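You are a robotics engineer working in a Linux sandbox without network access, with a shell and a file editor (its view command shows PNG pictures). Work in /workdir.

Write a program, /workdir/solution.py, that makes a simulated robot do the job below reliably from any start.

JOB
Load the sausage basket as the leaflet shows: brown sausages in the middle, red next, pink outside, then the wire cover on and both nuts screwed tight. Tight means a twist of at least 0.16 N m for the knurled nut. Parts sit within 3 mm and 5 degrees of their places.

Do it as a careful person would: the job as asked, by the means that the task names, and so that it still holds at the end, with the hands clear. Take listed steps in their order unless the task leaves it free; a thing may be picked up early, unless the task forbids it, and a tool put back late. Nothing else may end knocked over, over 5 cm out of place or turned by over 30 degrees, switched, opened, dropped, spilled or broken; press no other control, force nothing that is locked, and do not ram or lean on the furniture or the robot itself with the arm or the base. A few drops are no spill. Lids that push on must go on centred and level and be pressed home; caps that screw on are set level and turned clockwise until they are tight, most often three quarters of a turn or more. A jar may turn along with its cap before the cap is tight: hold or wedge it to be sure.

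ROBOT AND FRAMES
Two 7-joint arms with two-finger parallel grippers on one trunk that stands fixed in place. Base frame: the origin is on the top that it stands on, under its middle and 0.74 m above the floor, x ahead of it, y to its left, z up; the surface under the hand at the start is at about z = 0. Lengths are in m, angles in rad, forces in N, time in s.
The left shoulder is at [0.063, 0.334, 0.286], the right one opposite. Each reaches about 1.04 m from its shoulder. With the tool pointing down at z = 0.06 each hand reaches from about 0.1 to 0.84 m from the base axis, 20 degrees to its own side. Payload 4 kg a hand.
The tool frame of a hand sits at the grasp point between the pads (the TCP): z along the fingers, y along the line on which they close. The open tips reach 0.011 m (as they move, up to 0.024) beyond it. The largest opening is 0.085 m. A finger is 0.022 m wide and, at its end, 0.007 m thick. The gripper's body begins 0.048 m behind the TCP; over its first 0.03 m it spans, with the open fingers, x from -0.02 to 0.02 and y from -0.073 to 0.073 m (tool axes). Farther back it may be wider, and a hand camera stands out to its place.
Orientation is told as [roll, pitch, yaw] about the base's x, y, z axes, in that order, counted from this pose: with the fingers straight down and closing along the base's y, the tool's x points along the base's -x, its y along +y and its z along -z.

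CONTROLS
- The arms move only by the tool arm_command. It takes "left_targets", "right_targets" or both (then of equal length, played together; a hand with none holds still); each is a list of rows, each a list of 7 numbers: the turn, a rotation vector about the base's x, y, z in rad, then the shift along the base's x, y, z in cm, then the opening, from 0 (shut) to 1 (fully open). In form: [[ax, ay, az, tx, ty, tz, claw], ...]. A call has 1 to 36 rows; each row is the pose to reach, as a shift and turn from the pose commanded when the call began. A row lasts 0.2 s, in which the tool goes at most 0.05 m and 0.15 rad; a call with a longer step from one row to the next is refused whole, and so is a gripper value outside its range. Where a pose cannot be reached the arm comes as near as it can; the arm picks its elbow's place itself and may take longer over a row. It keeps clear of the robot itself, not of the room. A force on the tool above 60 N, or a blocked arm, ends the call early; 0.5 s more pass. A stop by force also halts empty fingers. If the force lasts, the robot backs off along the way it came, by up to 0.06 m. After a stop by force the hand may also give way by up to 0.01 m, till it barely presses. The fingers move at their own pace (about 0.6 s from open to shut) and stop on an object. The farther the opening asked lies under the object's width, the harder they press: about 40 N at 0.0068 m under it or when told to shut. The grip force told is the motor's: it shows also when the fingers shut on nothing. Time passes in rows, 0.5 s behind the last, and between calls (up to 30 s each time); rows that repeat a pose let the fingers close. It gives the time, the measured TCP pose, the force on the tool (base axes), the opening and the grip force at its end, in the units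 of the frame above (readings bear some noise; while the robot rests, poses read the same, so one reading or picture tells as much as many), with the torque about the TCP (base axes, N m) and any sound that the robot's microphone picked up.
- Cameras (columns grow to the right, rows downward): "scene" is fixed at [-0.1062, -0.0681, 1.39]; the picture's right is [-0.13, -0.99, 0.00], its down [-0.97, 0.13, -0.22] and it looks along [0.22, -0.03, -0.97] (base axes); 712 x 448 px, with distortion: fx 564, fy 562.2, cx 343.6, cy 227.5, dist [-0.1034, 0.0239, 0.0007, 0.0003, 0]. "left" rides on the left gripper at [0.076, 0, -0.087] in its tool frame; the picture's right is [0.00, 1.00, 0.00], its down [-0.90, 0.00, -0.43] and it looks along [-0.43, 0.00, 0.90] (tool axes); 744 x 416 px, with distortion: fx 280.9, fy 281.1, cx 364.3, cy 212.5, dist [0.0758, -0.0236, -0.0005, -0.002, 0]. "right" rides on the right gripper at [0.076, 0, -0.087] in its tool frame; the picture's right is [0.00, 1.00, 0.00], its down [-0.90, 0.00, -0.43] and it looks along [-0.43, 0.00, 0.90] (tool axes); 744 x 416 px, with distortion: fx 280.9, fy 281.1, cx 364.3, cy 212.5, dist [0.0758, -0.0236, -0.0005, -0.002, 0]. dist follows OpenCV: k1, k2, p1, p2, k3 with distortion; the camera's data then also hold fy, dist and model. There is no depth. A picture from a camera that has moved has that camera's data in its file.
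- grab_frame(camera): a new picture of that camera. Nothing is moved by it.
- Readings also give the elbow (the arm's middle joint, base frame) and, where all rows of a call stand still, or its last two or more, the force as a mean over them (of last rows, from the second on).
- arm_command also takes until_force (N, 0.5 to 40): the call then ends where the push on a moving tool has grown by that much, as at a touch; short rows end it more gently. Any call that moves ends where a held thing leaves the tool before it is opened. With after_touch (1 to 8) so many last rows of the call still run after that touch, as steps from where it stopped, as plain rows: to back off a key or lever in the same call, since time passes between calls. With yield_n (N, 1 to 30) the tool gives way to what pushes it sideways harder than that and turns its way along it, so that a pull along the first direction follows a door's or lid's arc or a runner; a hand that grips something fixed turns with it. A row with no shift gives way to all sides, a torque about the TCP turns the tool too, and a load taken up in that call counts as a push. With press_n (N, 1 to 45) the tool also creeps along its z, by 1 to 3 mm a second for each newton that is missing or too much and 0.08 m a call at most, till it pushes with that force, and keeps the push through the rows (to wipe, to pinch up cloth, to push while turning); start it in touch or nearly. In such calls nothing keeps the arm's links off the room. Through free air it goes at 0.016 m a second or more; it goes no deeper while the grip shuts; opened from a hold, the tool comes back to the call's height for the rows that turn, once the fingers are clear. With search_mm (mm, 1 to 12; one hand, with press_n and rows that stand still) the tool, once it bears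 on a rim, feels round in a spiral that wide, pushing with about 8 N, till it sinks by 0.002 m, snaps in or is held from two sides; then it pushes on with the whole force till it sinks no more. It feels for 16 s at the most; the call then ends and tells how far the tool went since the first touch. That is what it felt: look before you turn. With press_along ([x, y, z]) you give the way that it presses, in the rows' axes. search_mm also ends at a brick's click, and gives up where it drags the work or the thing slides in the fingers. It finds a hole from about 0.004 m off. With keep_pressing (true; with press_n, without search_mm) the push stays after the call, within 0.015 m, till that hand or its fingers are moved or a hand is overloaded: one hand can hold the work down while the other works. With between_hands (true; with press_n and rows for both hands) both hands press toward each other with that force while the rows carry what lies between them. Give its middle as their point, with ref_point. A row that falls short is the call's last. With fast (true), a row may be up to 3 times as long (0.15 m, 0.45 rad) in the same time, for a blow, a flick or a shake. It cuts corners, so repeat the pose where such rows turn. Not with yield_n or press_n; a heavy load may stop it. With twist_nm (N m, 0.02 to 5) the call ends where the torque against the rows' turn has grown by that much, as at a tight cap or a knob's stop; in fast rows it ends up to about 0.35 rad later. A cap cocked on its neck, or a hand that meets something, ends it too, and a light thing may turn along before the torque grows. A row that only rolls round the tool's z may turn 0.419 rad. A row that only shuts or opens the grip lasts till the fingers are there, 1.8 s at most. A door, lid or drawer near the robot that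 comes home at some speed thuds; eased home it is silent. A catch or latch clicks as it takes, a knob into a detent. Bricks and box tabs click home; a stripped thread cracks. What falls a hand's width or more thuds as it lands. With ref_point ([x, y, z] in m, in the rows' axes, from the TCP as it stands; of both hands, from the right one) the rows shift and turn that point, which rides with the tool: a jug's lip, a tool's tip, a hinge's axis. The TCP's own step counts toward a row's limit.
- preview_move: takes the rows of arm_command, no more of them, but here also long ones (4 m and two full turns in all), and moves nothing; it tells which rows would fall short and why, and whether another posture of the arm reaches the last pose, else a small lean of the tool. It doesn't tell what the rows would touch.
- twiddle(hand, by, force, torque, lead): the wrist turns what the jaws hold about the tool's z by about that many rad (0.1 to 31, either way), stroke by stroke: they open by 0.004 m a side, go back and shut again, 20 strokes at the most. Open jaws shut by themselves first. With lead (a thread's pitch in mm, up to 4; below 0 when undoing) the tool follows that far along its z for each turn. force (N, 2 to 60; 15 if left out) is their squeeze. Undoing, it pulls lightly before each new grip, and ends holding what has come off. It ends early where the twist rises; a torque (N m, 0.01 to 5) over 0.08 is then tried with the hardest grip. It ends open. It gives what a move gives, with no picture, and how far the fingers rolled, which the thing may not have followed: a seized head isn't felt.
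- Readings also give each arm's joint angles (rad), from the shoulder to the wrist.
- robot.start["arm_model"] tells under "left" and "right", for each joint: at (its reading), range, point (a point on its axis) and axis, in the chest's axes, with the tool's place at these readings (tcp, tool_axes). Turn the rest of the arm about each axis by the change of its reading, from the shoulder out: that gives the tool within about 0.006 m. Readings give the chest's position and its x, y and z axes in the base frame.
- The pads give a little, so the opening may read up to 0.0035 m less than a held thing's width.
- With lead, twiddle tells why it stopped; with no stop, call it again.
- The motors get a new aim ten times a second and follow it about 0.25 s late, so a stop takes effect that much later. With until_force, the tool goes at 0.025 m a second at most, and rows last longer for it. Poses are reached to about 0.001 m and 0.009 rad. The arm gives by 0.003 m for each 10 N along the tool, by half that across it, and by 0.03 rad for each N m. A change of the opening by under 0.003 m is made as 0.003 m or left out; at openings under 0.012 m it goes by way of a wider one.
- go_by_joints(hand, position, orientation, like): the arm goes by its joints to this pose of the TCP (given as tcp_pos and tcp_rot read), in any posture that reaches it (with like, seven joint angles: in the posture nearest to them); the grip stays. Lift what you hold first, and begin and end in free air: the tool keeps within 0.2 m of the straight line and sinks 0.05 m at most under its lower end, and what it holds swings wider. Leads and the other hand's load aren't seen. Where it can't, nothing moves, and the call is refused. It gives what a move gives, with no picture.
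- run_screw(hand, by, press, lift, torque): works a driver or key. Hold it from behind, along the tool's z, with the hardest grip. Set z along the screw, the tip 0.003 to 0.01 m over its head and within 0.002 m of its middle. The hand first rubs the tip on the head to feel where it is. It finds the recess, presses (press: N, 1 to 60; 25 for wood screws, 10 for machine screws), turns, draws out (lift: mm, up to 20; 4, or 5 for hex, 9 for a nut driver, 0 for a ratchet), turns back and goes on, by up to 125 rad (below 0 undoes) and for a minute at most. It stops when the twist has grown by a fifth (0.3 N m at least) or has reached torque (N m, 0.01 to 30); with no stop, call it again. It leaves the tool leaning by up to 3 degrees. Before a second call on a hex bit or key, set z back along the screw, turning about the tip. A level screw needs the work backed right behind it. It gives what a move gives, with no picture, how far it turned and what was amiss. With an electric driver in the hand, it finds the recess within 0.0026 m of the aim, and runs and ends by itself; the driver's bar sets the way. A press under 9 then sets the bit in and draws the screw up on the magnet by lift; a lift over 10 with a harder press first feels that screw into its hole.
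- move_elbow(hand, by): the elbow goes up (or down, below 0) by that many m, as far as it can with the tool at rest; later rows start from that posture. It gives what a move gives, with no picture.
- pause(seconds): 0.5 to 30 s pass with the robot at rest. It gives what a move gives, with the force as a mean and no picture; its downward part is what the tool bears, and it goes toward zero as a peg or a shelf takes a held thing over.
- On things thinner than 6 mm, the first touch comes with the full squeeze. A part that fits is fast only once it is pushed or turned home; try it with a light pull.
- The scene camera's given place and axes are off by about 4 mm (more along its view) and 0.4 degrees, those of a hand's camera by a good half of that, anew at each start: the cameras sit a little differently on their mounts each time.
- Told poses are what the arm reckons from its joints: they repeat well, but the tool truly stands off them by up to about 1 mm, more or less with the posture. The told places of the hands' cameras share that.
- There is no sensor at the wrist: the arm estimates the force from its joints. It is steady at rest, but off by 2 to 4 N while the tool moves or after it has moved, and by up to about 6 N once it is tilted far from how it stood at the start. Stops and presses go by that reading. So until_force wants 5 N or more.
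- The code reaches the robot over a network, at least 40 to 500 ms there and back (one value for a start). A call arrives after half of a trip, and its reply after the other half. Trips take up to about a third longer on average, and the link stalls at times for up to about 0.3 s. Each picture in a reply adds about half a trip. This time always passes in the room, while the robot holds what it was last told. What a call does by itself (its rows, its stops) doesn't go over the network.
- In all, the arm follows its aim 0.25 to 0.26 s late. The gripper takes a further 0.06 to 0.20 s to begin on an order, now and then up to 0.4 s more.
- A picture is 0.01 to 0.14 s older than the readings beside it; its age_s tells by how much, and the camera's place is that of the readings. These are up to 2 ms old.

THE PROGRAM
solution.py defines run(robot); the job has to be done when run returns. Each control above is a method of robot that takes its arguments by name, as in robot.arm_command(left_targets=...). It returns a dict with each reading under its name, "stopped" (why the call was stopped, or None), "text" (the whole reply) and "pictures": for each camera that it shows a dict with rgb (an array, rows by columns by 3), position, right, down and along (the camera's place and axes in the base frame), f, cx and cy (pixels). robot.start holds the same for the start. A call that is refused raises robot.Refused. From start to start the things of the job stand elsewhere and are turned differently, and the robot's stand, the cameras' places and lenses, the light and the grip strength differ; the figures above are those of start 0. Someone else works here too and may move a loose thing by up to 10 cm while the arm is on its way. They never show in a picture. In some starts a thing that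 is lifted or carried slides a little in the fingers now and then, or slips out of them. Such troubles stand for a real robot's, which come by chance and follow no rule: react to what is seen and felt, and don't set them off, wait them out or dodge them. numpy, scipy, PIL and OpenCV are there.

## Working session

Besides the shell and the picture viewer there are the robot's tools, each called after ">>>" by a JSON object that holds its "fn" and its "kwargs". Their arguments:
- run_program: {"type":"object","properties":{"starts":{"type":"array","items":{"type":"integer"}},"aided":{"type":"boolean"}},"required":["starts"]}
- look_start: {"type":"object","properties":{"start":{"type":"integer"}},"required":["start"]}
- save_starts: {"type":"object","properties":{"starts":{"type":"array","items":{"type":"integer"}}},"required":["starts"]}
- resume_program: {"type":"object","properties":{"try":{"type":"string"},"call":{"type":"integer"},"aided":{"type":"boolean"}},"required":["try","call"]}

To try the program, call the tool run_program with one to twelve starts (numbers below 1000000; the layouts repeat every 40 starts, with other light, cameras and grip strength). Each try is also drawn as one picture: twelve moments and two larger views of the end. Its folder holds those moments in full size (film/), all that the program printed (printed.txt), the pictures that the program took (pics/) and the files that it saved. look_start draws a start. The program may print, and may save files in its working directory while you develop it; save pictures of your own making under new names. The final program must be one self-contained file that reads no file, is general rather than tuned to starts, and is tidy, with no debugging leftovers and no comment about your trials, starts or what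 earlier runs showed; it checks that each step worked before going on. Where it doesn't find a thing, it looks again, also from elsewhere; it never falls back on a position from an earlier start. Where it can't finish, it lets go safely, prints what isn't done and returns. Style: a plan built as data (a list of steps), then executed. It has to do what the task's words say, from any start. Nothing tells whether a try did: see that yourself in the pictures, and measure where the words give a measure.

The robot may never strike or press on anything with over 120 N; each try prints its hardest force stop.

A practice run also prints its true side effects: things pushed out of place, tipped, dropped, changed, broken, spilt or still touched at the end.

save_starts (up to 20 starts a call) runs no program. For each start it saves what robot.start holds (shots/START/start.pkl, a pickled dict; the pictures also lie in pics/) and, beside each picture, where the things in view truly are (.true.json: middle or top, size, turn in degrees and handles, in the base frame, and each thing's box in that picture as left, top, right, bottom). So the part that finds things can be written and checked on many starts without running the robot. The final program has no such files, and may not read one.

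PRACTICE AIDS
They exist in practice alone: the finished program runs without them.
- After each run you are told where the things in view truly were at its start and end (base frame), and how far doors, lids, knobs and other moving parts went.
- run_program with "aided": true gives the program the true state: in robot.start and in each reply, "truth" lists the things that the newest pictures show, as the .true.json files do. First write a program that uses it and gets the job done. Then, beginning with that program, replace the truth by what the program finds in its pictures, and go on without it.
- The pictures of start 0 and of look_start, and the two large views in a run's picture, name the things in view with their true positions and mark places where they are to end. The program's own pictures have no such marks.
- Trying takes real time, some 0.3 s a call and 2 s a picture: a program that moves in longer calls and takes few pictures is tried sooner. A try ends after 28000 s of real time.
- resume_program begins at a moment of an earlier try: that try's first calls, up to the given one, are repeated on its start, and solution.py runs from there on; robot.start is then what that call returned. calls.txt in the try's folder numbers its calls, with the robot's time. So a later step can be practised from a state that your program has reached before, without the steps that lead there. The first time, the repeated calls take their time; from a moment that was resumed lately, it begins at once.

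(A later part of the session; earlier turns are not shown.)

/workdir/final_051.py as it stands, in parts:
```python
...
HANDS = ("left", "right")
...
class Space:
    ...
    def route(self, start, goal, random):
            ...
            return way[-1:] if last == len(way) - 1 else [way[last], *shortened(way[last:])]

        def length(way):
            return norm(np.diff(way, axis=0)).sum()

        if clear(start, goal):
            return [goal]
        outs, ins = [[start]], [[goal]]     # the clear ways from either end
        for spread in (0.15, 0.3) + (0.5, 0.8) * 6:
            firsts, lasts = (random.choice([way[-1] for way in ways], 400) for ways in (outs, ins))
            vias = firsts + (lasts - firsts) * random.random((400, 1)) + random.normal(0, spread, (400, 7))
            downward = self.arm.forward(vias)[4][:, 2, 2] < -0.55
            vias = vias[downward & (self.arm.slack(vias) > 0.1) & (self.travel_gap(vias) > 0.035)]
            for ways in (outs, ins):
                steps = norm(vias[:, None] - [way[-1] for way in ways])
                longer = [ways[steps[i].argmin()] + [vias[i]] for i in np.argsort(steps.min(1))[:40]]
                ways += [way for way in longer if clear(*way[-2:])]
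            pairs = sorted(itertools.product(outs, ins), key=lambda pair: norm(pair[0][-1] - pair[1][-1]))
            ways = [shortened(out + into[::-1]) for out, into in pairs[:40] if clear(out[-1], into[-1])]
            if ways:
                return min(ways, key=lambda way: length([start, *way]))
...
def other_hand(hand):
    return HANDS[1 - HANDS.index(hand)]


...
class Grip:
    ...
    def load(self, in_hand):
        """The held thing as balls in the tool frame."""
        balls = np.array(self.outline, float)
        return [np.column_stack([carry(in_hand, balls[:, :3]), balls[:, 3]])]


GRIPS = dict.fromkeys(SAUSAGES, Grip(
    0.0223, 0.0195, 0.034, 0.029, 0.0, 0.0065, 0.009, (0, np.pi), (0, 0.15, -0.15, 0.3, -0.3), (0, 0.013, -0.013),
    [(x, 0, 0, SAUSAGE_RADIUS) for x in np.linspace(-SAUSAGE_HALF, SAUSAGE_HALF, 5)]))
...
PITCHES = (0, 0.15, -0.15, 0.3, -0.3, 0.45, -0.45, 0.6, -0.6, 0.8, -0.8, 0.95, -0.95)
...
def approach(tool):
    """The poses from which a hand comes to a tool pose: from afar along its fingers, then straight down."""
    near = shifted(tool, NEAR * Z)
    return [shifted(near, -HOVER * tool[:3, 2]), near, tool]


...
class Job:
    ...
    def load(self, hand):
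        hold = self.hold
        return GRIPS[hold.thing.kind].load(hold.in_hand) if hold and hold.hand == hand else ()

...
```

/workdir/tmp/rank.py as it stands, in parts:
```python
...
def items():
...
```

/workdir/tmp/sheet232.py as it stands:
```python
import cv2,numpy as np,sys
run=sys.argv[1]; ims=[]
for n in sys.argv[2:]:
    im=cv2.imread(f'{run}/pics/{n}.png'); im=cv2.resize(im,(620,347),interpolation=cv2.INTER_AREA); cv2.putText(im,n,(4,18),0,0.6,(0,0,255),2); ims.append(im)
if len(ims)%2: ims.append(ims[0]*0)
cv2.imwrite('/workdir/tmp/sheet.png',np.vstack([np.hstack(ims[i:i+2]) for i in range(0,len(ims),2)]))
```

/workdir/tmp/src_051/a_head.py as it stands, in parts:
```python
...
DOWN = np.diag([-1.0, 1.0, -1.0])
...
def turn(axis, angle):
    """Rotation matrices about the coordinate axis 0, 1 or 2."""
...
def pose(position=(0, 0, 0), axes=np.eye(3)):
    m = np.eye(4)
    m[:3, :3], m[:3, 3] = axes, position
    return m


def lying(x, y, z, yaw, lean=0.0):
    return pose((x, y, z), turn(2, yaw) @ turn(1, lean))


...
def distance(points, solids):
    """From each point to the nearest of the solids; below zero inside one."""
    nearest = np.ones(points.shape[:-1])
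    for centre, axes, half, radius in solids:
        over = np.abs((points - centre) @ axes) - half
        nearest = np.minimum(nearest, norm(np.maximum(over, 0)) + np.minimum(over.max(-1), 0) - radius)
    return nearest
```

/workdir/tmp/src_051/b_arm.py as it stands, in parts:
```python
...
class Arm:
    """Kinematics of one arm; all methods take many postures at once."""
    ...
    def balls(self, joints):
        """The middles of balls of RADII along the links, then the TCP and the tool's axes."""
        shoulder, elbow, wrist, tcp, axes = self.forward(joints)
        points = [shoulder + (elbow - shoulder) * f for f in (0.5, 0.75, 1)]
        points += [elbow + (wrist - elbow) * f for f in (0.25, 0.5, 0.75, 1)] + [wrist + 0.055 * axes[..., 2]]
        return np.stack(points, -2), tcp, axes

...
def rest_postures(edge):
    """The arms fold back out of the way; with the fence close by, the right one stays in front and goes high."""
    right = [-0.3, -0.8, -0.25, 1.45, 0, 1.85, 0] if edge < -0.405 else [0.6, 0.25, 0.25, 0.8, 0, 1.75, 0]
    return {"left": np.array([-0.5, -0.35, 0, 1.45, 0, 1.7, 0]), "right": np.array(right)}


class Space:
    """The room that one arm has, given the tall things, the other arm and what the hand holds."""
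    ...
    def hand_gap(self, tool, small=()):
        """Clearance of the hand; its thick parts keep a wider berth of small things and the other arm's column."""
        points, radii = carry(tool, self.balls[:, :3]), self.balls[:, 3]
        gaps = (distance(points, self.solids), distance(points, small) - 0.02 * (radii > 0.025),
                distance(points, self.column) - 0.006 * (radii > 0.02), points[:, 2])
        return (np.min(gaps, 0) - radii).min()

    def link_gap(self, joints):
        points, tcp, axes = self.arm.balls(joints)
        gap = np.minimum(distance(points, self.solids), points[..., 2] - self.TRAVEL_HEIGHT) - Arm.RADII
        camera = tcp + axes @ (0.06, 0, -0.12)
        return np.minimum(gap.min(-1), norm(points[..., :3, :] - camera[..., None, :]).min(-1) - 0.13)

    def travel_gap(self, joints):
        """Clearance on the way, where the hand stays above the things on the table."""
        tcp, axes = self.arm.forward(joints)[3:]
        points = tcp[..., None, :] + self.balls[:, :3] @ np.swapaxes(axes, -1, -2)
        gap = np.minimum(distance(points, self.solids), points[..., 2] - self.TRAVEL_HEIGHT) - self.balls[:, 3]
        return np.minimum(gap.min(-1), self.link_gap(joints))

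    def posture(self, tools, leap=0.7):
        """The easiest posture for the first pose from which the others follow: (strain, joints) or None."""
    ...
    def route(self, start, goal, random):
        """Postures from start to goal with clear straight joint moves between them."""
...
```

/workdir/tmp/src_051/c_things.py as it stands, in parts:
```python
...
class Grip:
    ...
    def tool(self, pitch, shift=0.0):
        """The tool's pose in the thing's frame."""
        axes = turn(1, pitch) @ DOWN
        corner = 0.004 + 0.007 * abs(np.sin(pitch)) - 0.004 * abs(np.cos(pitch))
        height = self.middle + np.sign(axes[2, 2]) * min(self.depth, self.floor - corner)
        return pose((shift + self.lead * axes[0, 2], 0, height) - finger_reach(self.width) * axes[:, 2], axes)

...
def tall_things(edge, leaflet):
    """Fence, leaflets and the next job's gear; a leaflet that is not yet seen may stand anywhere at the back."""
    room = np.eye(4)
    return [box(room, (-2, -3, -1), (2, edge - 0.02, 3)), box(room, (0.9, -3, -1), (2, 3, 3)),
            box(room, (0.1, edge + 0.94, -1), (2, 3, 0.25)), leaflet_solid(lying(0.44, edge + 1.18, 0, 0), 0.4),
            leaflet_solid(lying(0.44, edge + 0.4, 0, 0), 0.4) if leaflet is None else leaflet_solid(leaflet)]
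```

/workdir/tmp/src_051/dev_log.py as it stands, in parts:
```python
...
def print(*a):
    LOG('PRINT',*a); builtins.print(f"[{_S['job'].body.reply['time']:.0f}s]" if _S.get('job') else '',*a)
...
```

View /workdir/tmp/sheet.png

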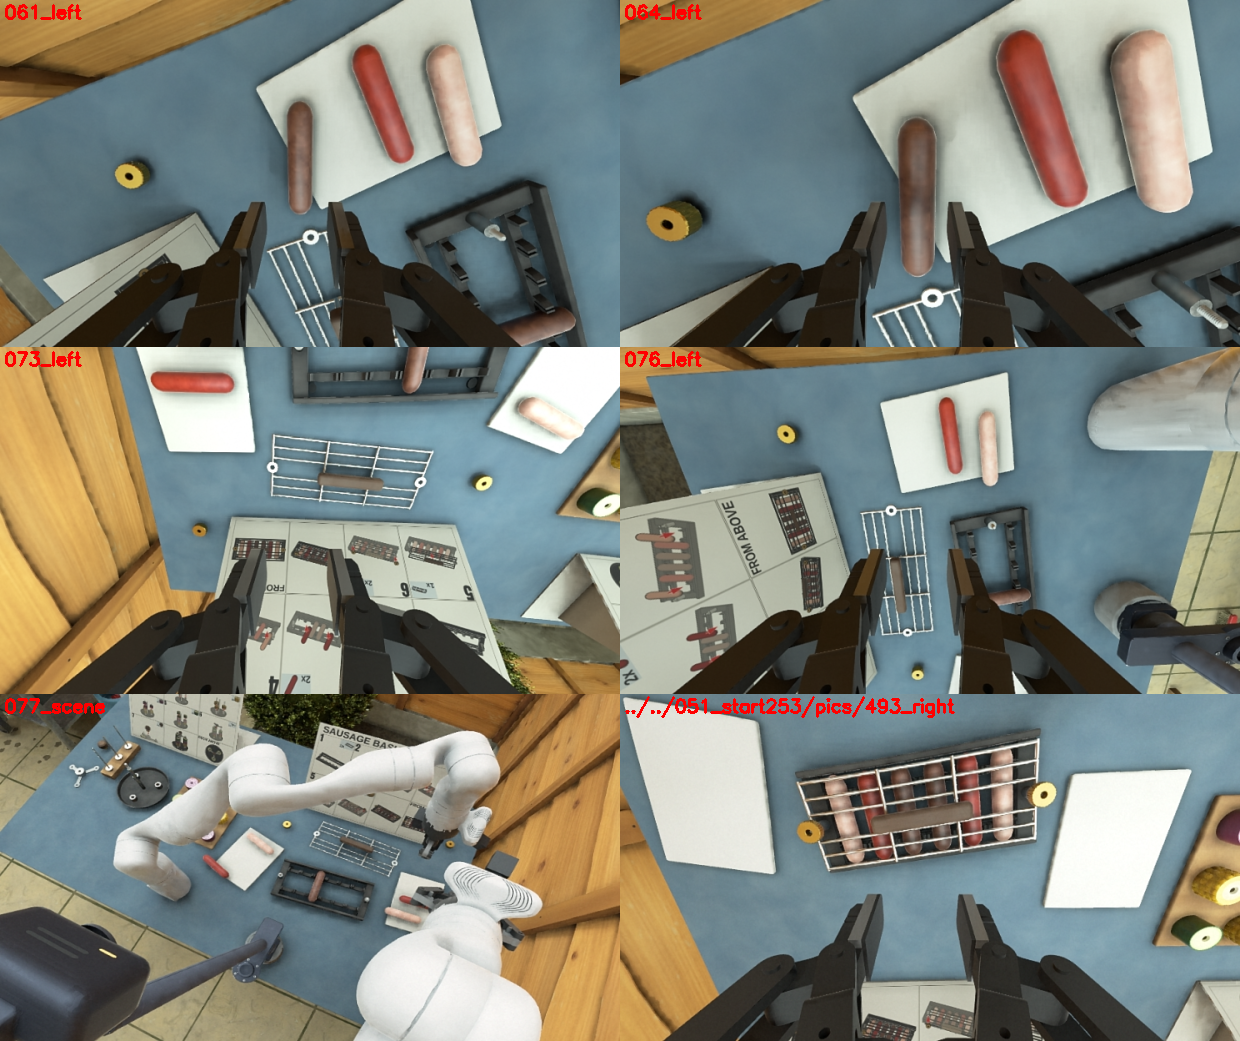

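>>> {"fn": "run_program", "kwargs": {"starts": [257,258,259,260,261,262,263,264,265,266,267,268]}}

```text
start 257: the program ran to its end; ended at 854 s after 364 calls; force stops 0; side effects: none; picture: runs/052_start257/film.png
truly, at the start (base frame, m): sausage basket middle [0.26, -0.078, 0.026], turned -92.0 degrees; pork sausage middle [0.403, 0.232, 0.017], turned -125.0 degrees; chorizo sausage middle [0.075, 0.174, 0.012], turned -141.0 degrees; beef sausage middle [0.28, 0.191, 0.02], turned -104.0 degrees; beef sausage middle [0.374, -0.346, 0.02], turned 133.0 degrees; chorizo sausage middle [0.295, -0.332, 0.02], turned -6.0 degrees; pork sausage middle [0.209, -0.342, 0.02], turned -117.0 degrees; wire cover middle [0.414, -0.09, 0.022], turned -84.0 degrees; knurled nut middle [0.435, 0.157, 0.008], turned 28.0 degrees; knurled nut middle [0.128, -0.088, 0.008], turned 161.0 degrees; leaflet middle [0.603, -0.008, 0.133], turned -92.0 degrees; meat board middle [0.295, -0.332, 0.004], turned -96.0 degrees; meat board middle [0.299, 0.188, 0.004], turned -88.0 degrees
truly, at the end (base frame, m): sausage basket middle [0.26, -0.077, 0.026], turned -92.0 degrees; pork sausage middle [0.263, 0.017, 0.026], turned -92.0 degrees; chorizo sausage middle [0.262, -0.019, 0.026], turned -92.0 degrees; beef sausage middle [0.26, -0.057, 0.026], turned 88.0 degrees; beef sausage middle [0.259, -0.095, 0.026], turned 88.0 degrees; chorizo sausage middle [0.258, -0.133, 0.026], turned -92.0 degrees; pork sausage middle [0.257, -0.171, 0.026], turned -92.0 degrees; wire cover middle [0.26, -0.078, 0.061], turned -92.0 degrees; knurled nut middle [0.256, -0.204, 0.051], turned -173.0 degrees; knurled nut middle [0.264, 0.05, 0.051], turned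 173.0 degrees

start 258: the program ran to its end; ended at 937 s after 377 calls; force stops 0; side effects: none; picture: runs/052_start258/film.png
truly, at the start (base frame, m): sausage basket middle [0.242, -0.075, 0.026], turned -89.0 degrees; pork sausage middle [0.345, 0.202, 0.02], turned -14.0 degrees; chorizo sausage middle [0.086, 0.201, 0.012], turned 170.0 degrees; beef sausage middle [0.295, 0.157, 0.02], turned -2.0 degrees; beef sausage middle [0.313, -0.305, 0.02], turned 17.0 degrees; chorizo sausage middle [0.224, -0.311, 0.02], turned 2.0 degrees; pork sausage middle [0.062, -0.21, 0.012], turned 72.0 degrees; wire cover middle [0.415, -0.07, 0.022], turned -90.0 degrees; knurled nut middle [0.262, 0.257, 0.008], turned -93.0 degrees; knurled nut middle [0.432, -0.273, 0.008], turned -39.0 degrees; leaflet middle [0.599, -0.028, 0.133], turned -86.0 degrees; meat board middle [0.295, 0.157, 0.004], turned -92.0 degrees; courgette slice middle [0.406, 0.328, 0.022], turned -130.0 degrees; corn wheel middle [0.33, 0.328, 0.023], turned 110.0 degrees; meat board middle [0.254, -0.318, 0.004], turned -78.0 degrees; onion slice middle [0.254, 0.328, 0.02], turned -10.0 degrees
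truly, at the end (base frame, m): sausage basket middle [0.242, -0.076, 0.026], turned -89.0 degrees; pork sausage middle [0.24, 0.018, 0.026], turned 91.0 degrees; chorizo sausage middle [0.24, -0.019, 0.026], turned -89.0 degrees; beef sausage middle [0.242, -0.056, 0.026], turned 91.0 degrees; beef sausage middle [0.242, -0.096, 0.026], turned 91.0 degrees; chorizo sausage middle [0.243, -0.134, 0.026], turned -89.0 degrees; pork sausage middle [0.244, -0.17, 0.026], turned -89.0 degrees; wire cover middle [0.241, -0.076, 0.061], turned -89.0 degrees; knurled nut middle [0.239, 0.051, 0.051], turned -116.0 degrees; knurled nut middle [0.244, -0.203, 0.051], turned -122.0 degrees

start 259: the program ran to its end; ended at 1083 s after 398 calls; force stops 0; side effects: none; picture: runs/052_start259/film.png
truly, at the start (base frame, m): sausage basket middle [0.273, -0.38, 0.026], turned -90.0 degrees; pork sausage middle [0.482, -0.087, 0.012], turned -146.0 degrees; chorizo sausage middle [0.098, -0.102, 0.012], turned -163.0 degrees; beef sausage middle [0.296, -0.142, 0.02], turned -1.0 degrees; beef sausage middle [0.465, -0.659, 0.012], turned -180.0 degrees; chorizo sausage middle [0.293, -0.611, 0.02], turned 1.0 degrees; wire cover middle [0.425, -0.376, 0.022], turned -87.0 degrees; knurled nut middle [0.086, -0.252, 0.008], turned 98.0 degrees; meat board middle [0.293, -0.611, 0.004], turned -89.0 degrees; courgette slice middle [0.406, 0.028, 0.022], turned -130.0 degrees; corn wheel middle [0.406, 0.103, 0.023], turned -170.0 degrees; corn wheel middle [0.33, 0.028, 0.023], turned 110.0 degrees; onion slice middle [0.406, 0.178, 0.02], turned 150.0 degrees; onion slice middle [0.33, 0.103, 0.02], turned 70.0 degrees; leaflet middle [0.615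, -0.374, 0.133], turned -89.0 degrees; vegetable board middle [0.33, 0.103, 0.004], turned -90.0 degrees
truly, at the end (base frame, m): sausage basket middle [0.273, -0.38, 0.026], turned -90.0 degrees; pork sausage middle [0.273, -0.285, 0.026], turned 175.0 degrees; chorizo sausage middle [0.272, -0.323, 0.026], turned -90.0 degrees; beef sausage middle [0.273, -0.362, 0.026], turned -90.0 degrees; beef sausage middle [0.274, -0.399, 0.026], turned 90.0 degrees; chorizo sausage middle [0.273, -0.437, 0.026], turned -90.0 degrees; pork sausage middle [0.274, -0.475, 0.026], turned -90.0 degrees; wire cover middle [0.273, -0.38, 0.061], turned -90.0 degrees; knurled nut middle [0.273, -0.253, 0.051], turned 74.0 degrees; knurled nut middle [0.273, -0.507, 0.051], turned 99.0 degrees
the pink is not where it was

start 260: the program ran to its end; ended at 862 s after 383 calls; force stops 0; side effects: none; picture: runs/052_start260/film.png
truly, at the start (base frame, m): sausage basket middle [0.266, -0.059, 0.026], turned -83.0 degrees; pork sausage middle [0.5, 0.193, 0.012], turned -88.0 degrees; chorizo sausage middle [0.086, 0.168, 0.012], turned -170.0 degrees; beef sausage middle [0.301, 0.189, 0.02], turned 6.0 degrees; beef sausage middle [0.345, -0.308, 0.02], turned 5.0 degrees; chorizo sausage middle [0.401, -0.329, 0.012], turned 180.0 degrees; pork sausage middle [0.046, -0.18, 0.012], turned 31.0 degrees; wire cover middle [0.439, -0.08, 0.022], turned -94.0 degrees; knurled nut middle [0.457, 0.118, 0.008], turned -89.0 degrees; knurled nut middle [0.468, -0.319, 0.008], turned 26.0 degrees; leaflet middle [0.617, -0.06, 0.133], turned -90.0 degrees; meat board middle [0.301, 0.189, 0.004], turned -84.0 degrees; courgette slice middle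 [0.406, 0.328, 0.022], turned -130.0 degrees; corn wheel middle [0.33, 0.328, 0.023], turned 110.0 degrees; meat board middle [0.285, -0.308, 0.004], turned -90.0 degrees; onion slice middle [0.254, 0.328, 0.02], turned -10.0 degrees
truly, at the end (base frame, m): sausage basket middle [0.266, -0.06, 0.026], turned -83.0 degrees; pork sausage middle [0.254, 0.034, 0.026], turned -83.0 degrees; chorizo sausage middle [0.26, -0.004, 0.026], turned -83.0 degrees; beef sausage middle [0.264, -0.041, 0.026], turned 97.0 degrees; beef sausage middle [0.268, -0.079, 0.026], turned -83.0 degrees; chorizo sausage middle [0.274, -0.117, 0.026], turned 96.0 degrees; pork sausage middle [0.277, -0.155, 0.026], turned -83.0 degrees; wire cover middle [0.266, -0.06, 0.061], turned -83.0 degrees; knurled nut middle [0.25, 0.066, 0.051], turned -87.0 degrees; knurled nut middle [0.282, -0.186, 0.051], turned -58.0 degrees
the cover is not where it was

start 261: the program ran to its end; ended at 949 s after 369 calls; force stops 0; side effects: none; picture: runs/052_start261/film.png
truly, at the start (base frame, m): sausage basket middle [0.221, -0.072, 0.026], turned -89.0 degrees; pork sausage middle [0.495, 0.202, 0.012], turned -127.0 degrees; chorizo sausage middle [0.055, 0.202, 0.012], turned -158.0 degrees; beef sausage middle [0.285, 0.186, 0.02], turned -1.0 degrees; beef sausage middle [0.328, -0.336, 0.02], turned -6.0 degrees; chorizo sausage middle [0.269, -0.324, 0.02], turned -11.0 degrees; pork sausage middle [0.134, -0.263, 0.012], turned 91.0 degrees; wire cover middle [0.394, -0.081, 0.022], turned -99.0 degrees; knurled nut middle [0.436, 0.093, 0.008], turned -162.0 degrees; knurled nut middle [0.444, -0.288, 0.008], turned 70.0 degrees; leaflet middle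 [0.601, -0.074, 0.133], turned -88.0 degrees; meat board middle [0.269, -0.324, 0.004], turned -101.0 degrees; meat board middle [0.285, 0.186, 0.004], turned -91.0 degrees; courgette slice middle [0.406, 0.328, 0.022], turned -130.0 degrees
truly, at the end (base frame, m): sausage basket middle [0.221, -0.072, 0.026], turned -89.0 degrees; pork sausage middle [0.219, 0.023, 0.026], turned 91.0 degrees; chorizo sausage middle [0.219, -0.015, 0.026], turned -89.0 degrees; beef sausage middle [0.22, -0.052, 0.026], turned 91.0 degrees; beef sausage middle [0.221, -0.091, 0.026], turned -89.0 degrees; chorizo sausage middle [0.222, -0.129, 0.026], turned -89.0 degrees; pork sausage middle [0.223, -0.167, 0.026], turned 91.0 degrees; wire cover middle [0.22, -0.072, 0.061], turned -89.0 degrees; knurled nut middle [0.218, 0.055, 0.051], turned -155.0 degrees; knurled nut middle [0.224, -0.199, 0.051], turned -41.0 degrees

start 262: the program ran to its end; ended at 1412 s after 518 calls; force stops 0; side effects: none; picture: runs/052_start262/film.png
truly, at the start (base frame, m): sausage basket middle [0.214, -0.026, 0.026], turned -98.0 degrees; pork sausage middle [0.429, 0.283, 0.017], turned 48.0 degrees; chorizo sausage middle [0.21, 0.249, 0.017], turned -99.0 degrees; beef sausage middle [0.317, 0.249, 0.02], turned -3.0 degrees; beef sausage middle [0.302, -0.278, 0.02], turned 3.0 degrees; chorizo sausage middle [0.242, -0.275, 0.02], turned -2.0 degrees; pork sausage middle [0.018, -0.154, 0.012], turned -36.0 degrees; wire cover middle [0.365, -0.02, 0.022], turned -90.0 degrees; knurled nut middle [0.186, 0.18, 0.008], turned -96.0 degrees; knurled nut middle [0.375, -0.305, 0.008], turned -166.0 degrees; leaflet middle [0.555, -0.091, 0.133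], turned -88.0 degrees; meat board middle [0.317, 0.249, 0.004], turned -93.0 degrees; courgette slice middle [0.356, 0.378, 0.022], turned -130.0 degrees; corn wheel middle [0.28, 0.378, 0.023], turned 110.0 degrees; corn wheel middle [0.356, 0.453, 0.023], turned -170.0 degrees; meat board middle [0.242, -0.275, 0.004], turned -92.0 degrees
truly, at the end (base frame, m): sausage basket middle [0.215, -0.026, 0.026], turned -98.0 degrees; pork sausage middle [0.199, -0.119, 0.026], turned 82.0 degrees; chorizo sausage middle [0.223, 0.03, 0.026], turned -98.0 degrees; beef sausage middle [0.217, -0.007, 0.026], turned 81.0 degrees; beef sausage middle [0.211, -0.044, 0.026], turned -98.0 degrees; chorizo sausage middle [0.206, -0.081, 0.026], turned -98.0 degrees; pork sausage middle [0.229, 0.068, 0.026], turned -98.0 degrees; wire cover middle [0.215, -0.026, 0.061], turned -98.0 degrees; knurled nut middle [0.233, 0.1, 0.051], turned -130.0 degrees; knurled nut middle [0.196, -0.151, 0.051], turned 110.0 degrees
no clear way for the arm
the red is not where it was

start 263: the program ran to its end; ended at 1117 s after 490 calls; force stops 0; side effects: none; picture: runs/052_start263/film.png
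truly, at the start (base frame, m): sausage basket middle [0.221, -0.265, 0.026], turned -96.0 degrees; pork sausage middle [0.427, 0.013, 0.012], turned -104.0 degrees; chorizo sausage middle [0.136, 0.086, 0.016], turned -14.0 degrees; beef sausage middle [0.217, -0.006, 0.02], turned 3.0 degrees; beef sausage middle [0.449, -0.449, 0.012], turned -113.0 degrees; chorizo sausage middle [0.294, -0.538, 0.02], turned 88.0 degrees; pork sausage middle [0.028, -0.488, 0.012], turned -170.0 degrees; wire cover middle [0.37, -0.253, 0.022], turned -91.0 degrees; knurled nut middle [0.403, -0.066, 0.008], turned 73.0 degrees; knurled nut middle [0.469, -0.55, 0.008], turned 147.0 degrees; courgette slice middle [0.406, 0.128, 0.022], turned -130.0 degrees; corn wheel middle [0.33, 0.128, 0.023], turned 110.0 degrees; meat board middle [0.217, -0.006, 0.004], turned -87.0 degrees; onion slice middle [0.254, 0.128, 0.02], turned -10.0 degrees; corn wheel middle [0.406, 0.203, 0.023], turned -170.0 degrees; onion slice middle [0.33, 0.203, 0.02], turned 70.0 degrees
truly, at the end (base frame, m): sausage basket middle [0.22, -0.265, 0.026], turned -96.0 degrees; pork sausage middle [0.23, -0.171, 0.026], turned 84.0 degrees; chorizo sausage middle [0.227, -0.208, 0.026], turned 84.0 degrees; beef sausage middle [0.223, -0.246, 0.026], turned -96.0 degrees; beef sausage middle [0.218, -0.284, 0.026], turned -96.0 degrees; chorizo sausage middle [0.214, -0.322, 0.026], turned 84.0 degrees; pork sausage middle [0.211, -0.36, 0.026], turned 84.0 degrees; wire cover middle [0.221, -0.265, 0.061], turned -96.0 degrees; knurled nut middle [0.234, -0.139, 0.051], turned 38.0 degrees; knurled nut middle [0.207, -0.391, 0.051], turned 21.0 degrees
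the brown is not where it was

start 264: the program ran to its end; ended at 940 s after 376 calls; force stops 0; side effects: none; picture: runs/052_start264/film.png
truly, at the start (base frame, m): sausage basket middle [0.237, -0.074, 0.026], turned -97.0 degrees; pork sausage middle [0.394, 0.197, 0.018], turned -103.0 degrees; chorizo sausage middle [0.19, 0.152, 0.018], turned -73.0 degrees; beef sausage middle [0.292, 0.162, 0.02], turned -3.0 degrees; beef sausage middle [0.437, -0.308, 0.02], turned 7.0 degrees; chorizo sausage middle [0.377, -0.31, 0.02], turned 2.0 degrees; pork sausage middle [0.317, -0.313, 0.02], turned -3.0 degrees; wire cover middle [0.414, -0.072, 0.022], turned -90.0 degrees; knurled nut middle [0.107, 0.083, 0.008], turned 170.0 degrees; knurled nut middle [0.244, -0.338, 0.008], turned 159.0 degrees; leaflet middle [0.606, -0.073, 0.133], turned -89.0 degrees; meat board middle [0.377, -0.31, 0.004], turned -88.0 degrees; meat board middle [0.292, 0.162, 0.004], turned -93.0 degrees; courgette slice middle [0.406, 0.328, 0.022], turned -130.0 degrees; corn wheel middle [0.33, 0.328, 0.023], turned 110.0 degrees
truly, at the end (base frame, m): sausage basket middle [0.237, -0.074, 0.026], turned -97.0 degrees; pork sausage middle [0.248, 0.02, 0.026], turned -97.0 degrees; chorizo sausage middle [0.243, -0.016, 0.026], turned -97.0 degrees; beef sausage middle [0.239, -0.055, 0.026], turned 83.0 degrees; beef sausage middle [0.234, -0.093, 0.026], turned -97.0 degrees; chorizo sausage middle [0.23, -0.131, 0.026], turned -97.0 degrees; pork sausage middle [0.225, -0.168, 0.026], turned -97.0 degrees; wire cover middle [0.237, -0.074, 0.061], turned -97.0 degrees; knurled nut middle [0.252, 0.053, 0.051], turned 118.0 degrees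; knurled nut middle [0.222, -0.2, 0.051], turned 97.0 degrees
the nut is not where it was
no clear way for the arm
no clear way for the arm
no clear way for the arm

start 265: the program ran to its end; ended at 1028 s after 391 calls; force stops 0; side effects: none; picture: runs/052_start265/film.png
truly, at the start (base frame, m): sausage basket middle [0.24, -0.573, 0.026], turned -85.0 degrees; pork sausage middle [0.44, -0.274, 0.012], turned 119.0 degrees; chorizo sausage middle [0.209, -0.382, 0.02], turned -110.0 degrees; beef sausage middle [0.299, -0.334, 0.02], turned -1.0 degrees; beef sausage middle [0.29, -0.84, 0.02], turned 5.0 degrees; pork sausage middle [0.119, -0.812, 0.016], turned 44.0 degrees; wire cover middle [0.416, -0.616, 0.022], turned -84.0 degrees; knurled nut middle [0.29, -0.235, 0.008], turned -92.0 degrees; knurled nut middle [0.469, -0.819, 0.008], turned 57.0 degrees; leaflet middle [0.601, -0.576, 0.133], turned -89.0 degrees; leaflet middle [0.614, 0.105, 0.133], turned -90.0 degrees; onion slice middle [0.406, -0.022, 0.02], turned 150.0 degrees; corn wheel middle [0.406, -0.097, 0.023], turned -170.0 degrees; courgette slice middle [0.33, -0.022, 0.022], turned 30.0 degrees; courgette slice middle [0.406, -0.172, 0.022], turned -130.0 degrees; onion slice middle [0.33, -0.097, 0.02], turned 70.0 degrees
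truly, at the end (base frame, m): sausage basket middle [0.239, -0.572, 0.026], turned -85.0 degrees; pork sausage middle [0.248, -0.666, 0.026], turned 95.0 degrees; chorizo sausage middle [0.234, -0.515, 0.026], turned -85.0 degrees; beef sausage middle [0.237, -0.553, 0.026], turned -85.0 degrees; beef sausage middle [0.242, -0.591, 0.026], turned -85.0 degrees; chorizo sausage middle [0.244, -0.628, 0.026], turned -85.0 degrees; pork sausage middle [0.231, -0.478, 0.026], turned -85.0 degrees; wire cover middle [0.239, -0.572, 0.061], turned 95.0 degrees; knurled nut middle [0.228, -0.445, 0.051], turned -139.0 degrees; knurled nut middle [0.25, -0.698, 0.051], turned 86.0 degrees

start 266: the program ran to its end; ended at 963 s after 376 calls; force stops 0; side effects: none; picture: runs/052_start266/film.png
truly, at the start (base frame, m): sausage basket middle [0.26, -0.07, 0.026], turned -90.0 degrees; pork sausage middle [0.347, 0.249, 0.012], turned 42.0 degrees; chorizo sausage middle [0.135, 0.208, 0.02], turned 4.0 degrees; beef sausage middle [0.195, 0.206, 0.02], turned -1.0 degrees; beef sausage middle [0.314, -0.345, 0.02], turned 5.0 degrees; chorizo sausage middle [0.45, -0.363, 0.012], turned -120.0 degrees; pork sausage middle [0.134, -0.13, 0.012], turned -145.0 degrees; wire cover middle [0.422, -0.073, 0.022], turned -99.0 degrees; knurled nut middle [0.404, 0.236, 0.008], turned 168.0 degrees; knurled nut middle [0.477, -0.291, 0.008], turned 177.0 degrees; leaflet middle [0.614, -0.088, 0.133], turned -90.0 degrees; courgette slice middle [0.406, 0.328, 0.022], turned -130.0 degrees; corn wheel middle [0.33, 0.328, 0.023], turned 110.0 degrees; meat board middle [0.254, -0.345, 0.004], turned -90.0 degrees; corn wheel middle [0.406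, 0.403, 0.023], turned -170.0 degrees; onion slice middle [0.254, 0.328, 0.02], turned -10.0 degrees
truly, at the end (base frame, m): sausage basket middle [0.259, -0.071, 0.026], turned -90.0 degrees; pork sausage middle [0.258, 0.023, 0.026], turned 90.0 degrees; chorizo sausage middle [0.259, -0.014, 0.026], turned 90.0 degrees; beef sausage middle [0.259, -0.052, 0.026], turned 91.0 degrees; beef sausage middle [0.26, -0.09, 0.026], turned -89.0 degrees; chorizo sausage middle [0.259, -0.128, 0.026], turned 90.0 degrees; pork sausage middle [0.26, -0.166, 0.026], turned 90.0 degrees; wire cover middle [0.26, -0.071, 0.061], turned -90.0 degrees; knurled nut middle [0.258, 0.056, 0.051], turned 146.0 degrees; knurled nut middle [0.26, -0.198, 0.051], turned 77.0 degrees

start 267: the program ran to its end; ended at 986 s after 404 calls; force stops 0; side effects: none; picture: runs/052_start267/film.png
truly, at the start (base frame, m): sausage basket middle [0.247, -0.275, 0.026], turned -88.0 degrees; pork sausage middle [0.349, 0.045, 0.019], turned 99.0 degrees; chorizo sausage middle [0.088, -0.077, 0.012], turned -131.0 degrees; beef sausage middle [0.265, -0.022, 0.02], turned 12.0 degrees; beef sausage middle [0.398, -0.481, 0.012], turned -11.0 degrees; chorizo sausage middle [0.301, -0.553, 0.02], turned -171.0 degrees; wire cover middle [0.396, -0.268, 0.022], turned -92.0 degrees; knurled nut middle [0.447, 0.022, 0.008], turned 96.0 degrees; knurled nut middle [0.397, -0.575, 0.008], turned 64.0 degrees; meat board middle [0.265, -0.022, 0.004], turned -78.0 degrees; corn wheel middle [0.33, 0.128, 0.023], turned 110.0 degrees; courgette slice middle [0.406, 0.128, 0.022], turned -130.0 degrees; onion slice middle [0.254, 0.128, 0.02], turned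 -10.0 degrees; meat board middle [0.253, -0.507, 0.004], turned -85.0 degrees; corn wheel middle [0.406, 0.203, 0.023], turned -170.0 degrees; onion slice middle [0.33, 0.203, 0.02], turned 70.0 degrees
truly, at the end (base frame, m): sausage basket middle [0.247, -0.274, 0.026], turned -88.0 degrees; pork sausage middle [0.244, -0.179, 0.026], turned -88.0 degrees; chorizo sausage middle [0.245, -0.216, 0.026], turned -88.0 degrees; beef sausage middle [0.246, -0.256, 0.026], turned 92.0 degrees; beef sausage middle [0.247, -0.294, 0.026], turned -88.0 degrees; chorizo sausage middle [0.249, -0.331, 0.026], turned 92.0 degrees; pork sausage middle [0.249, -0.37, 0.026], turned 92.0 degrees; wire cover middle [0.247, -0.274, 0.061], turned -88.0 degrees; knurled nut middle [0.243, -0.147, 0.051], turned 75.0 degrees; knurled nut middle [0.251, -0.401, 0.051], turned -16.0 degrees

start 268: the program ran to its end; ended at 925 s after 357 calls; force stops 0; side effects: none; picture: runs/052_start268/film.png
truly, at the start (base frame, m): sausage basket middle [0.238, -0.075, 0.026], turned -81.0 degrees; pork sausage middle [0.358, 0.197, 0.012], turned -5.0 degrees; chorizo sausage middle [0.09, 0.21, 0.018], turned 98.0 degrees; beef sausage middle [0.194, 0.179, 0.02], turned -4.0 degrees; beef sausage middle [0.329, -0.333, 0.02], turned 9.0 degrees; chorizo sausage middle [0.27, -0.337, 0.02], turned 4.0 degrees; pork sausage middle [0.21, -0.34, 0.02], turned -1.0 degrees; wire cover middle [0.441, -0.063, 0.022], turned -90.0 degrees; knurled nut middle [0.485, 0.219, 0.008], turned 38.0 degrees; knurled nut middle [0.403, -0.248, 0.008], turned 55.0 degrees; leaflet middle [0.614, -0.07, 0.133], turned -90.0 degrees; meat board middle [0.27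, -0.337, 0.004], turned -86.0 degrees; courgette slice middle [0.406, 0.328, 0.022], turned -130.0 degrees
truly, at the end (base frame, m): sausage basket middle [0.238, -0.075, 0.026], turned -80.0 degrees; pork sausage middle [0.223, 0.019, 0.026], turned 99.0 degrees; chorizo sausage middle [0.227, -0.019, 0.026], turned 99.0 degrees; beef sausage middle [0.235, -0.056, 0.026], turned 99.0 degrees; beef sausage middle [0.241, -0.094, 0.026], turned -81.0 degrees; chorizo sausage middle [0.248, -0.132, 0.026], turned -80.0 degrees; pork sausage middle [0.253, -0.169, 0.026], turned -81.0 degrees; wire cover middle [0.238, -0.076, 0.061], turned -81.0 degrees; knurled nut middle [0.217, 0.05, 0.051], turned -74.0 degrees; knurled nut middle [0.259, -0.2, 0.051], turned 13.0 degrees
```

```bash
cd /workdir; md5sum solution.py final_051.py; python tmp/sheet232.py runs/052_start259 $(basename $(ls runs/052_start259/pics/*.png | tail -1) .png) ../../052_start264/pics/$(basename $(ls runs/052_start264/pics/*.png | tail -1) .png); tail -12 runs/052_start264/calls.txt | tr '\n' ';'; awk 'NR>1 && $2-p>9 {print "gap before",$0,$2-p} {p=$2}' runs/052_start264/calls.txt
```

```text
5728c54b0a0158a644a10153f74127b0  solution.py
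5728c54b0a0158a644a10153f74127b0  final_051.py
365 918.9 s arm_command;366 921.3 s arm_command;367 922.9 s arm_command;368 924.4 s arm_command;369 925.5 s arm_command;370 927.2 s arm_command;371 930.5 s go_by_joints;372 930.7 s grab_frame;373 935.1 s go_by_joints;374 937.2 s go_by_joints;375 939.4 s go_by_joints;376 940.3 s go_by_joints;gap before 6 49.3 s go_by_joints 12.6
gap before 195 435.5 s go_by_joints 18.8
```

View /workdir/tmp/sheet.png

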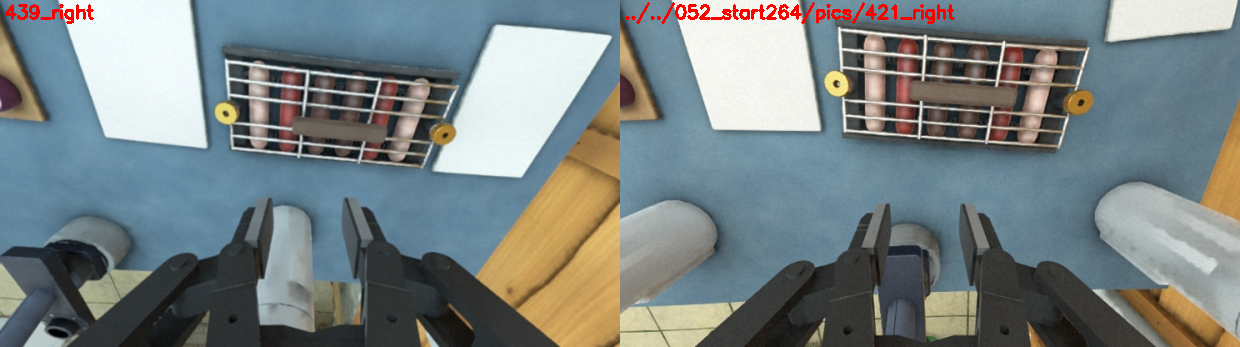

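View /workdir/runs/052_start264/film.png

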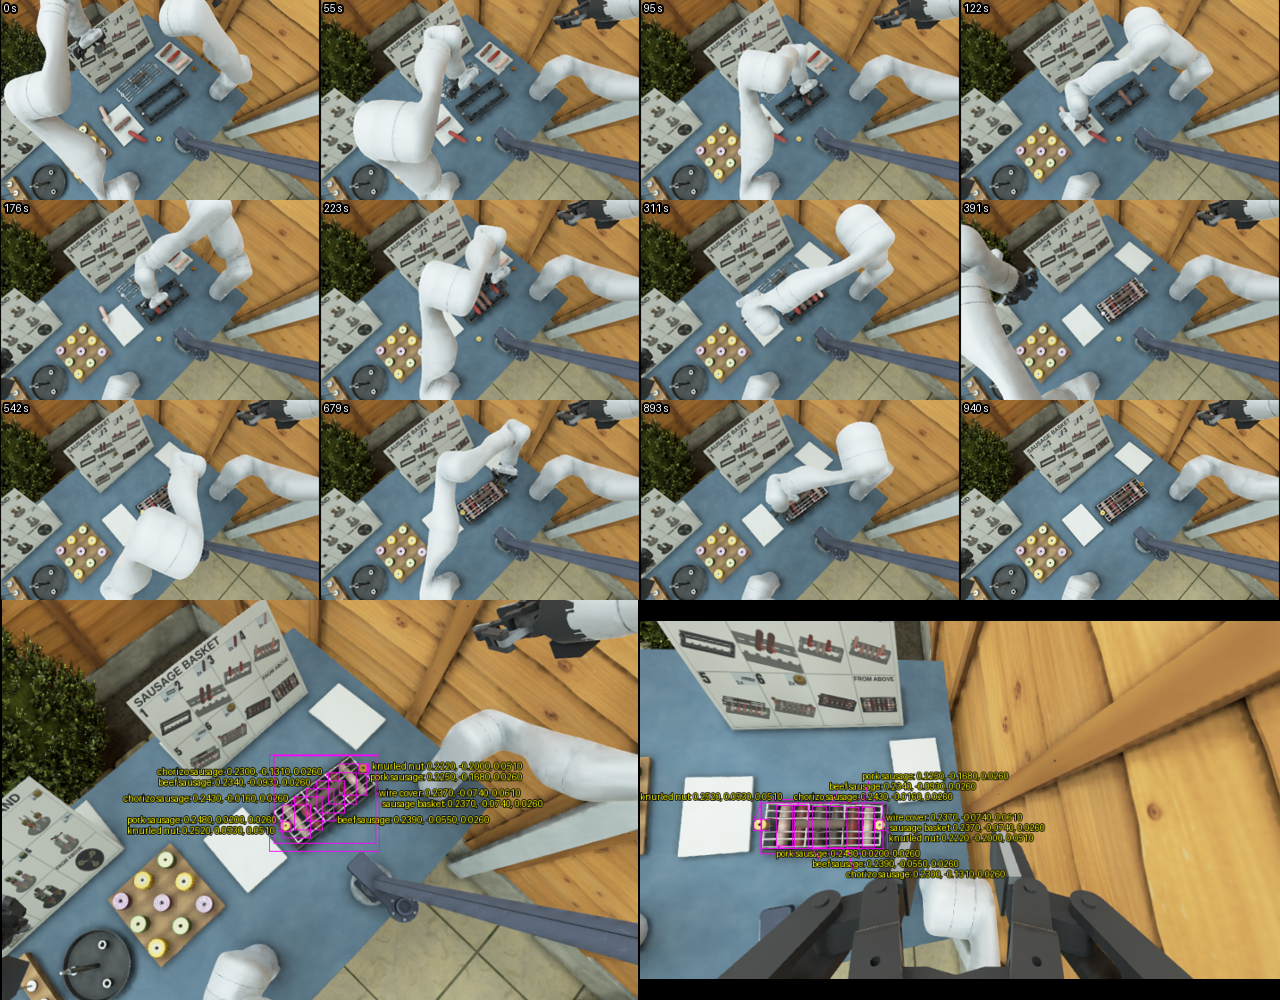

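```bash
cd /workdir; sed -n 186,200p runs/052_start264/calls.txt | tr '\n' ';'; echo; awk 'NR>1 && $2-p>9 {print "gap before",$0,$2-p} {p=$2}' runs/052_start262/calls.txt; cat > solution.py <<'E'
def run(robot):
    for k, v in robot.start.items():
        if 'joint' in k or 'tcp' in k or 'opening' in k: print(k, v)
E
```

```text
186 400.8 s go_by_joints;187 402.9 s go_by_joints;188 405.1 s go_by_joints;189 408.2 s go_by_joints;190 411.2 s go_by_joints;191 413.0 s go_by_joints;192 413.2 s grab_frame;193 415.8 s arm_command;194 416.7 s arm_command;195 435.5 s go_by_joints;196 439.6 s go_by_joints;197 439.8 s grab_frame;198 443.0 s go_by_joints;199 443.2 s grab_frame;200 446.3 s arm_command;
gap before 167 432.4 s go_by_joints 9.4
```

>>> {"fn": "resume_program", "kwargs": {"try": "052_start264", "call": 194}}

```text
start 264: the program ran to its end; ended at 417 s after 0 calls; force stops 0; side effects: none; picture: runs/053_start264/film.png
truly, at the start (base frame, m): sausage basket middle [0.237, -0.074, 0.026], turned -97.0 degrees; pork sausage middle [0.394, 0.197, 0.018], turned -103.0 degrees; chorizo sausage middle [0.19, 0.152, 0.018], turned -73.0 degrees; beef sausage middle [0.292, 0.162, 0.02], turned -3.0 degrees; beef sausage middle [0.437, -0.308, 0.02], turned 7.0 degrees; chorizo sausage middle [0.377, -0.31, 0.02], turned 2.0 degrees; pork sausage middle [0.317, -0.313, 0.02], turned -3.0 degrees; wire cover middle [0.414, -0.072, 0.022], turned -90.0 degrees; knurled nut middle [0.107, 0.083, 0.008], turned 170.0 degrees; knurled nut middle [0.244, -0.338, 0.008], turned 159.0 degrees; leaflet middle [0.606, -0.073, 0.133], turned -89.0 degrees; meat board middle [0.377, -0.31, 0.004], turned -88.0 degrees; meat board middle [0.292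, 0.162, 0.004], turned -93.0 degrees; courgette slice middle [0.406, 0.328, 0.022], turned -130.0 degrees; corn wheel middle [0.33, 0.328, 0.023], turned 110.0 degrees
truly, at the end (base frame, m): sausage basket middle [0.237, -0.074, 0.026], turned -97.0 degrees; pork sausage middle [0.248, 0.019, 0.026], turned -97.0 degrees; chorizo sausage middle [0.243, -0.017, 0.026], turned -97.0 degrees; beef sausage middle [0.239, -0.056, 0.026], turned 83.0 degrees; beef sausage middle [0.234, -0.094, 0.026], turned -97.0 degrees; chorizo sausage middle [0.23, -0.132, 0.026], turned -97.0 degrees; pork sausage middle [0.225, -0.168, 0.026], turned -97.0 degrees; wire cover middle [0.237, -0.075, 0.061], turned -97.0 degrees; knurled nut middle [0.107, 0.083, 0.008], turned 170.0 degrees; knurled nut middle [0.244, -0.338, 0.008], turned 159.0 degrees; meat board middle [0.292, 0.164, 0.004], turned -92.0 degrees; onion slice middle [0.254, 0.328, 0.02], turned -10.0 degrees; corn wheel middle [0.33, 0.328, 0.023], turned 110.0 degrees; courgette slice middle [0.254, 0.403, 0.022], turned -50.0 degrees; onion slice middle [0.33, 0.403, 0.02], turned 70.0 degrees; vegetable board middle [0.33, 0.403, 0.004], turned -90.0 degrees
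left_tcp_pos [0.2706, 0.4438, 0.5324]
left_tcp_rot [-0.002, 0.34, -2.648]
left_opening 0.0403
left_joint angles [-0.475, -0.349, 0.012, 1.449, 0.009, 1.702, -0.005]
right_tcp_pos [0.0523, 0.1206, 0.1293]
right_tcp_rot [0.0, 0.805, 2.551]
right_opening 0.0403
right_joint angles [1.749, 1.0, -0.305, 1.194, 0.639, 1.731, -2.754]
right joints allow a turn about the tool's z of [0.0, -6.109]
```

```bash
cd /workdir; cp final_051.py solution.py; md5sum solution.py
```

```text
5728c54b0a0158a644a10153f74127b0  solution.py
```

```bash
cd /workdir; export OMP_NUM_THREADS=1; cat > tmp/route264.py <<'E'
import sys,time
exec(open(sys.argv[1] if len(sys.argv)>1 else '/workdir/solution.py').read())
np.set_printoptions(precision=3,suppress=True,linewidth=200)
edge=-0.43; tall=tall_things(edge,lying(0.511,-0.075,0,0.017)); rests=rest_postures(edge)
S=Space('right',tall,rests['left'],0.04); q=np.array([1.749,1.0,-0.305,1.194,0.639,1.731,-2.754])
print('travel gap',S.travel_gap(q[None]),'link',S.link_gap(q[None]),'hand',S.hand_gap(S.arm.tool(q)))
pts,tcp,ax=S.arm.balls(q); P=tcp+S.balls[:,:3]@ax.T
for i,s in enumerate(S.solids):
    g=(distance(P,[s])-S.balls[:,3]).min(); h=(distance(pts,[s])-Arm.RADII).min()
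    if min(g,h)<0.05: print(i,s[0],round(g,3),round(h,3))
rng=np.random.default_rng(1); goals=[rests['right']]
while len(goals)<8:
    T=pose((0.24+rng.uniform(-.08,.08),-0.07+rng.uniform(-.08,.08),0.22),turn(2,rng.uniform(0,6.28))@turn(1,rng.uniform(-.2,.6))@DOWN)
    f=S.hand_gap(T)>0.035 and S.posture([T])
    if f and f[0]<1.5: goals.append(f[1])
for g in goals:
    r=[]
    for k in range(4):
        t=time.time()
        try: r.append(len(S.route(q,g,rng)))
        except Trouble: r.append(None)
    print(g,r,round(time.time()-t,1))
E
python tmp/route264.py
```

```text
travel gap [0.017] link [0.017] hand 0.04897792327254444
7 [-0.1   0.    0.42] 0.054 0.017
12 [-0.006  0.3    0.484] 0.049 0.036
[-0.3  -0.8  -0.25  1.45  0.    1.85  0.  ] [None, None, None, None] 4.5
[ 0.67   0.757 -0.658  1.342  0.229  1.705  2.713] [None, None, None, None] 6.3
[ 1.052  0.028  0.159  2.151 -0.153  0.918  1.253] [None, None, None, None] 5.4
[-0.459 -0.103 -0.892  2.256 -0.377  0.891  1.386] [None, None, None, None] 5.8
[ 1.203  0.27   0.004  1.858  0.115  1.141 -2.491] [None, None, None, None] 4.0
[ 1.462  0.03   0.367  2.14  -0.011  0.983 -2.953] [2, None, 2, None] 6.1
[ 1.266  0.073 -0.101  2.308  0.809  0.873 -2.032] [None, 2, None, None] 4.9
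[ 0.872  0.276  0.004  1.834  0.013  1.014 -0.618] [3, None, None, None] 7.4
```

```bash
cd /workdir; export OMP_NUM_THREADS=1; cat > tmp/routeset.py <<'E'
import sys,time,pickle
exec(open('/workdir/final_051.py').read())
rng=np.random.default_rng(2); cases=[]
grip=GRIPS['nut']
while len(cases)<60:
    edge=rng.choice([-0.38,-0.43,-0.53,-0.63,-0.83]); leaf=lying(0.51,edge+0.36,0,0); tall=tall_things(edge,leaf); rests=rest_postures(edge)
    hand=HANDS[rng.integers(2)]; S=Space(hand,tall,rests[other_hand(hand)],0.04)
    fr=lying(rng.uniform(-0.03,0.2) if rng.random()<.7 else rng.uniform(.2,.6),edge+rng.uniform(0.03,0.7),0.008,rng.uniform(0,6.28))
    T=approach(fr@grip.tool(rng.choice(PITCHES)))
    if min(S.hand_gap(t) for t in T[:2])<0.008 or S.hand_gap(T[2])<-0.0005: continue
    f=S.posture(T)
    if not f or f[0]<0.7 or f[0]>4: continue
    goal=rests[hand]
    while len(cases)%2:
        G=pose((0.24+rng.uniform(-.08,.08),edge+0.36+rng.uniform(-.08,.08),0.2),turn(2,rng.uniform(0,6.28))@turn(1,rng.uniform(-.2,.6))@DOWN)
        g=S.hand_gap(G)>0.035 and S.posture([G])
        if g and g[0]<1.5: goal=g[1]; break
        if rng.random()<0.02: break
    cases.append((hand,edge,f[1],goal))
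q=np.array([1.749,1.0,-0.305,1.194,0.639,1.731,-2.754])
cases+=[('right',-0.43,q,np.array(g)) for g in ([-0.3,-0.8,-0.25,1.45,0,1.85,0],[0.67,0.757,-0.658,1.342,0.229,1.705,2.713],[1.052,0.028,0.159,2.151,-0.153,0.918,1.253],[1.203,0.27,0.004,1.858,0.115,1.141,-2.491])]
pickle.dump(cases,open('/workdir/tmp/routecases.pkl','wb'))
E
python tmp/routeset.py; cat > tmp/routetest.py <<'E'
import sys,time,pickle
src=open('/workdir/final_051.py').read()
V={'old':[],
 'beta':[("(0.15, 0.3) + (0.5, 0.8) * 6","(0.15, 0.3, 0.5, 0.8) * 5"),("random.random((400, 1))","random.beta(0.3, 0.3, (400, 1))")],
 'beta25':[("(0.15, 0.3) + (0.5, 0.8) * 6","(0.15, 0.3, 0.5, 0.8) * 5"),("random.random((400, 1))","random.beta(0.3, 0.3, (400, 1))"),("(vias) > 0.035","(vias) > 0.025")],
 'late':[("for spread in (0.15, 0.3) + (0.5, 0.8) * 6:","for spread, evenness in [(0.15, 1), (0.3, 1), (0.5, 1), (0.8, 1)] + [(0.1, 0.2), (0.25, 0.4), (0.5, 1), (0.8, 1)] * 4:"),("random.random((400, 1))","random.beta(evenness, evenness, (400, 1))"),("(vias) > 0.035","(vias) > 0.02 + 0.015 * evenness")]}
for name in sys.argv[1:]:
    s=src
    for a,b in V[name]: assert a in s; s=s.replace(a,b)
    exec(s); rng=np.random.default_rng(0); res=[]; t=time.process_time()
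    for hand,edge,q,g in pickle.load(open('/workdir/tmp/routecases.pkl','rb')):
        S=Space(hand,tall_things(edge,lying(0.51,edge+0.36,0,0)),rest_postures(edge)[other_hand(hand)],0.04)
        try: w=S.route(q,g,rng); res.append(len(w))
        except Trouble: res.append(0)
    print(name,''.join(map(str,res)),'fails',res.count(0),round(time.process_time()-t),flush=True)
E
(python tmp/routetest.py old beta & python tmp/routetest.py beta25 late; wait)
```

```text
old 1221111122421112121312121122331212221212131112123232121224120002 fails 3 63
beta25 1221111122531112121012121122221212221213131112123222121235120323 fails 2 77
beta 1231111122521112121012121122321212221212131112122232121223120400 fails 4 97
late 1221111122621112121012121122321212221212151113122233121224124333 fails 1 88
```

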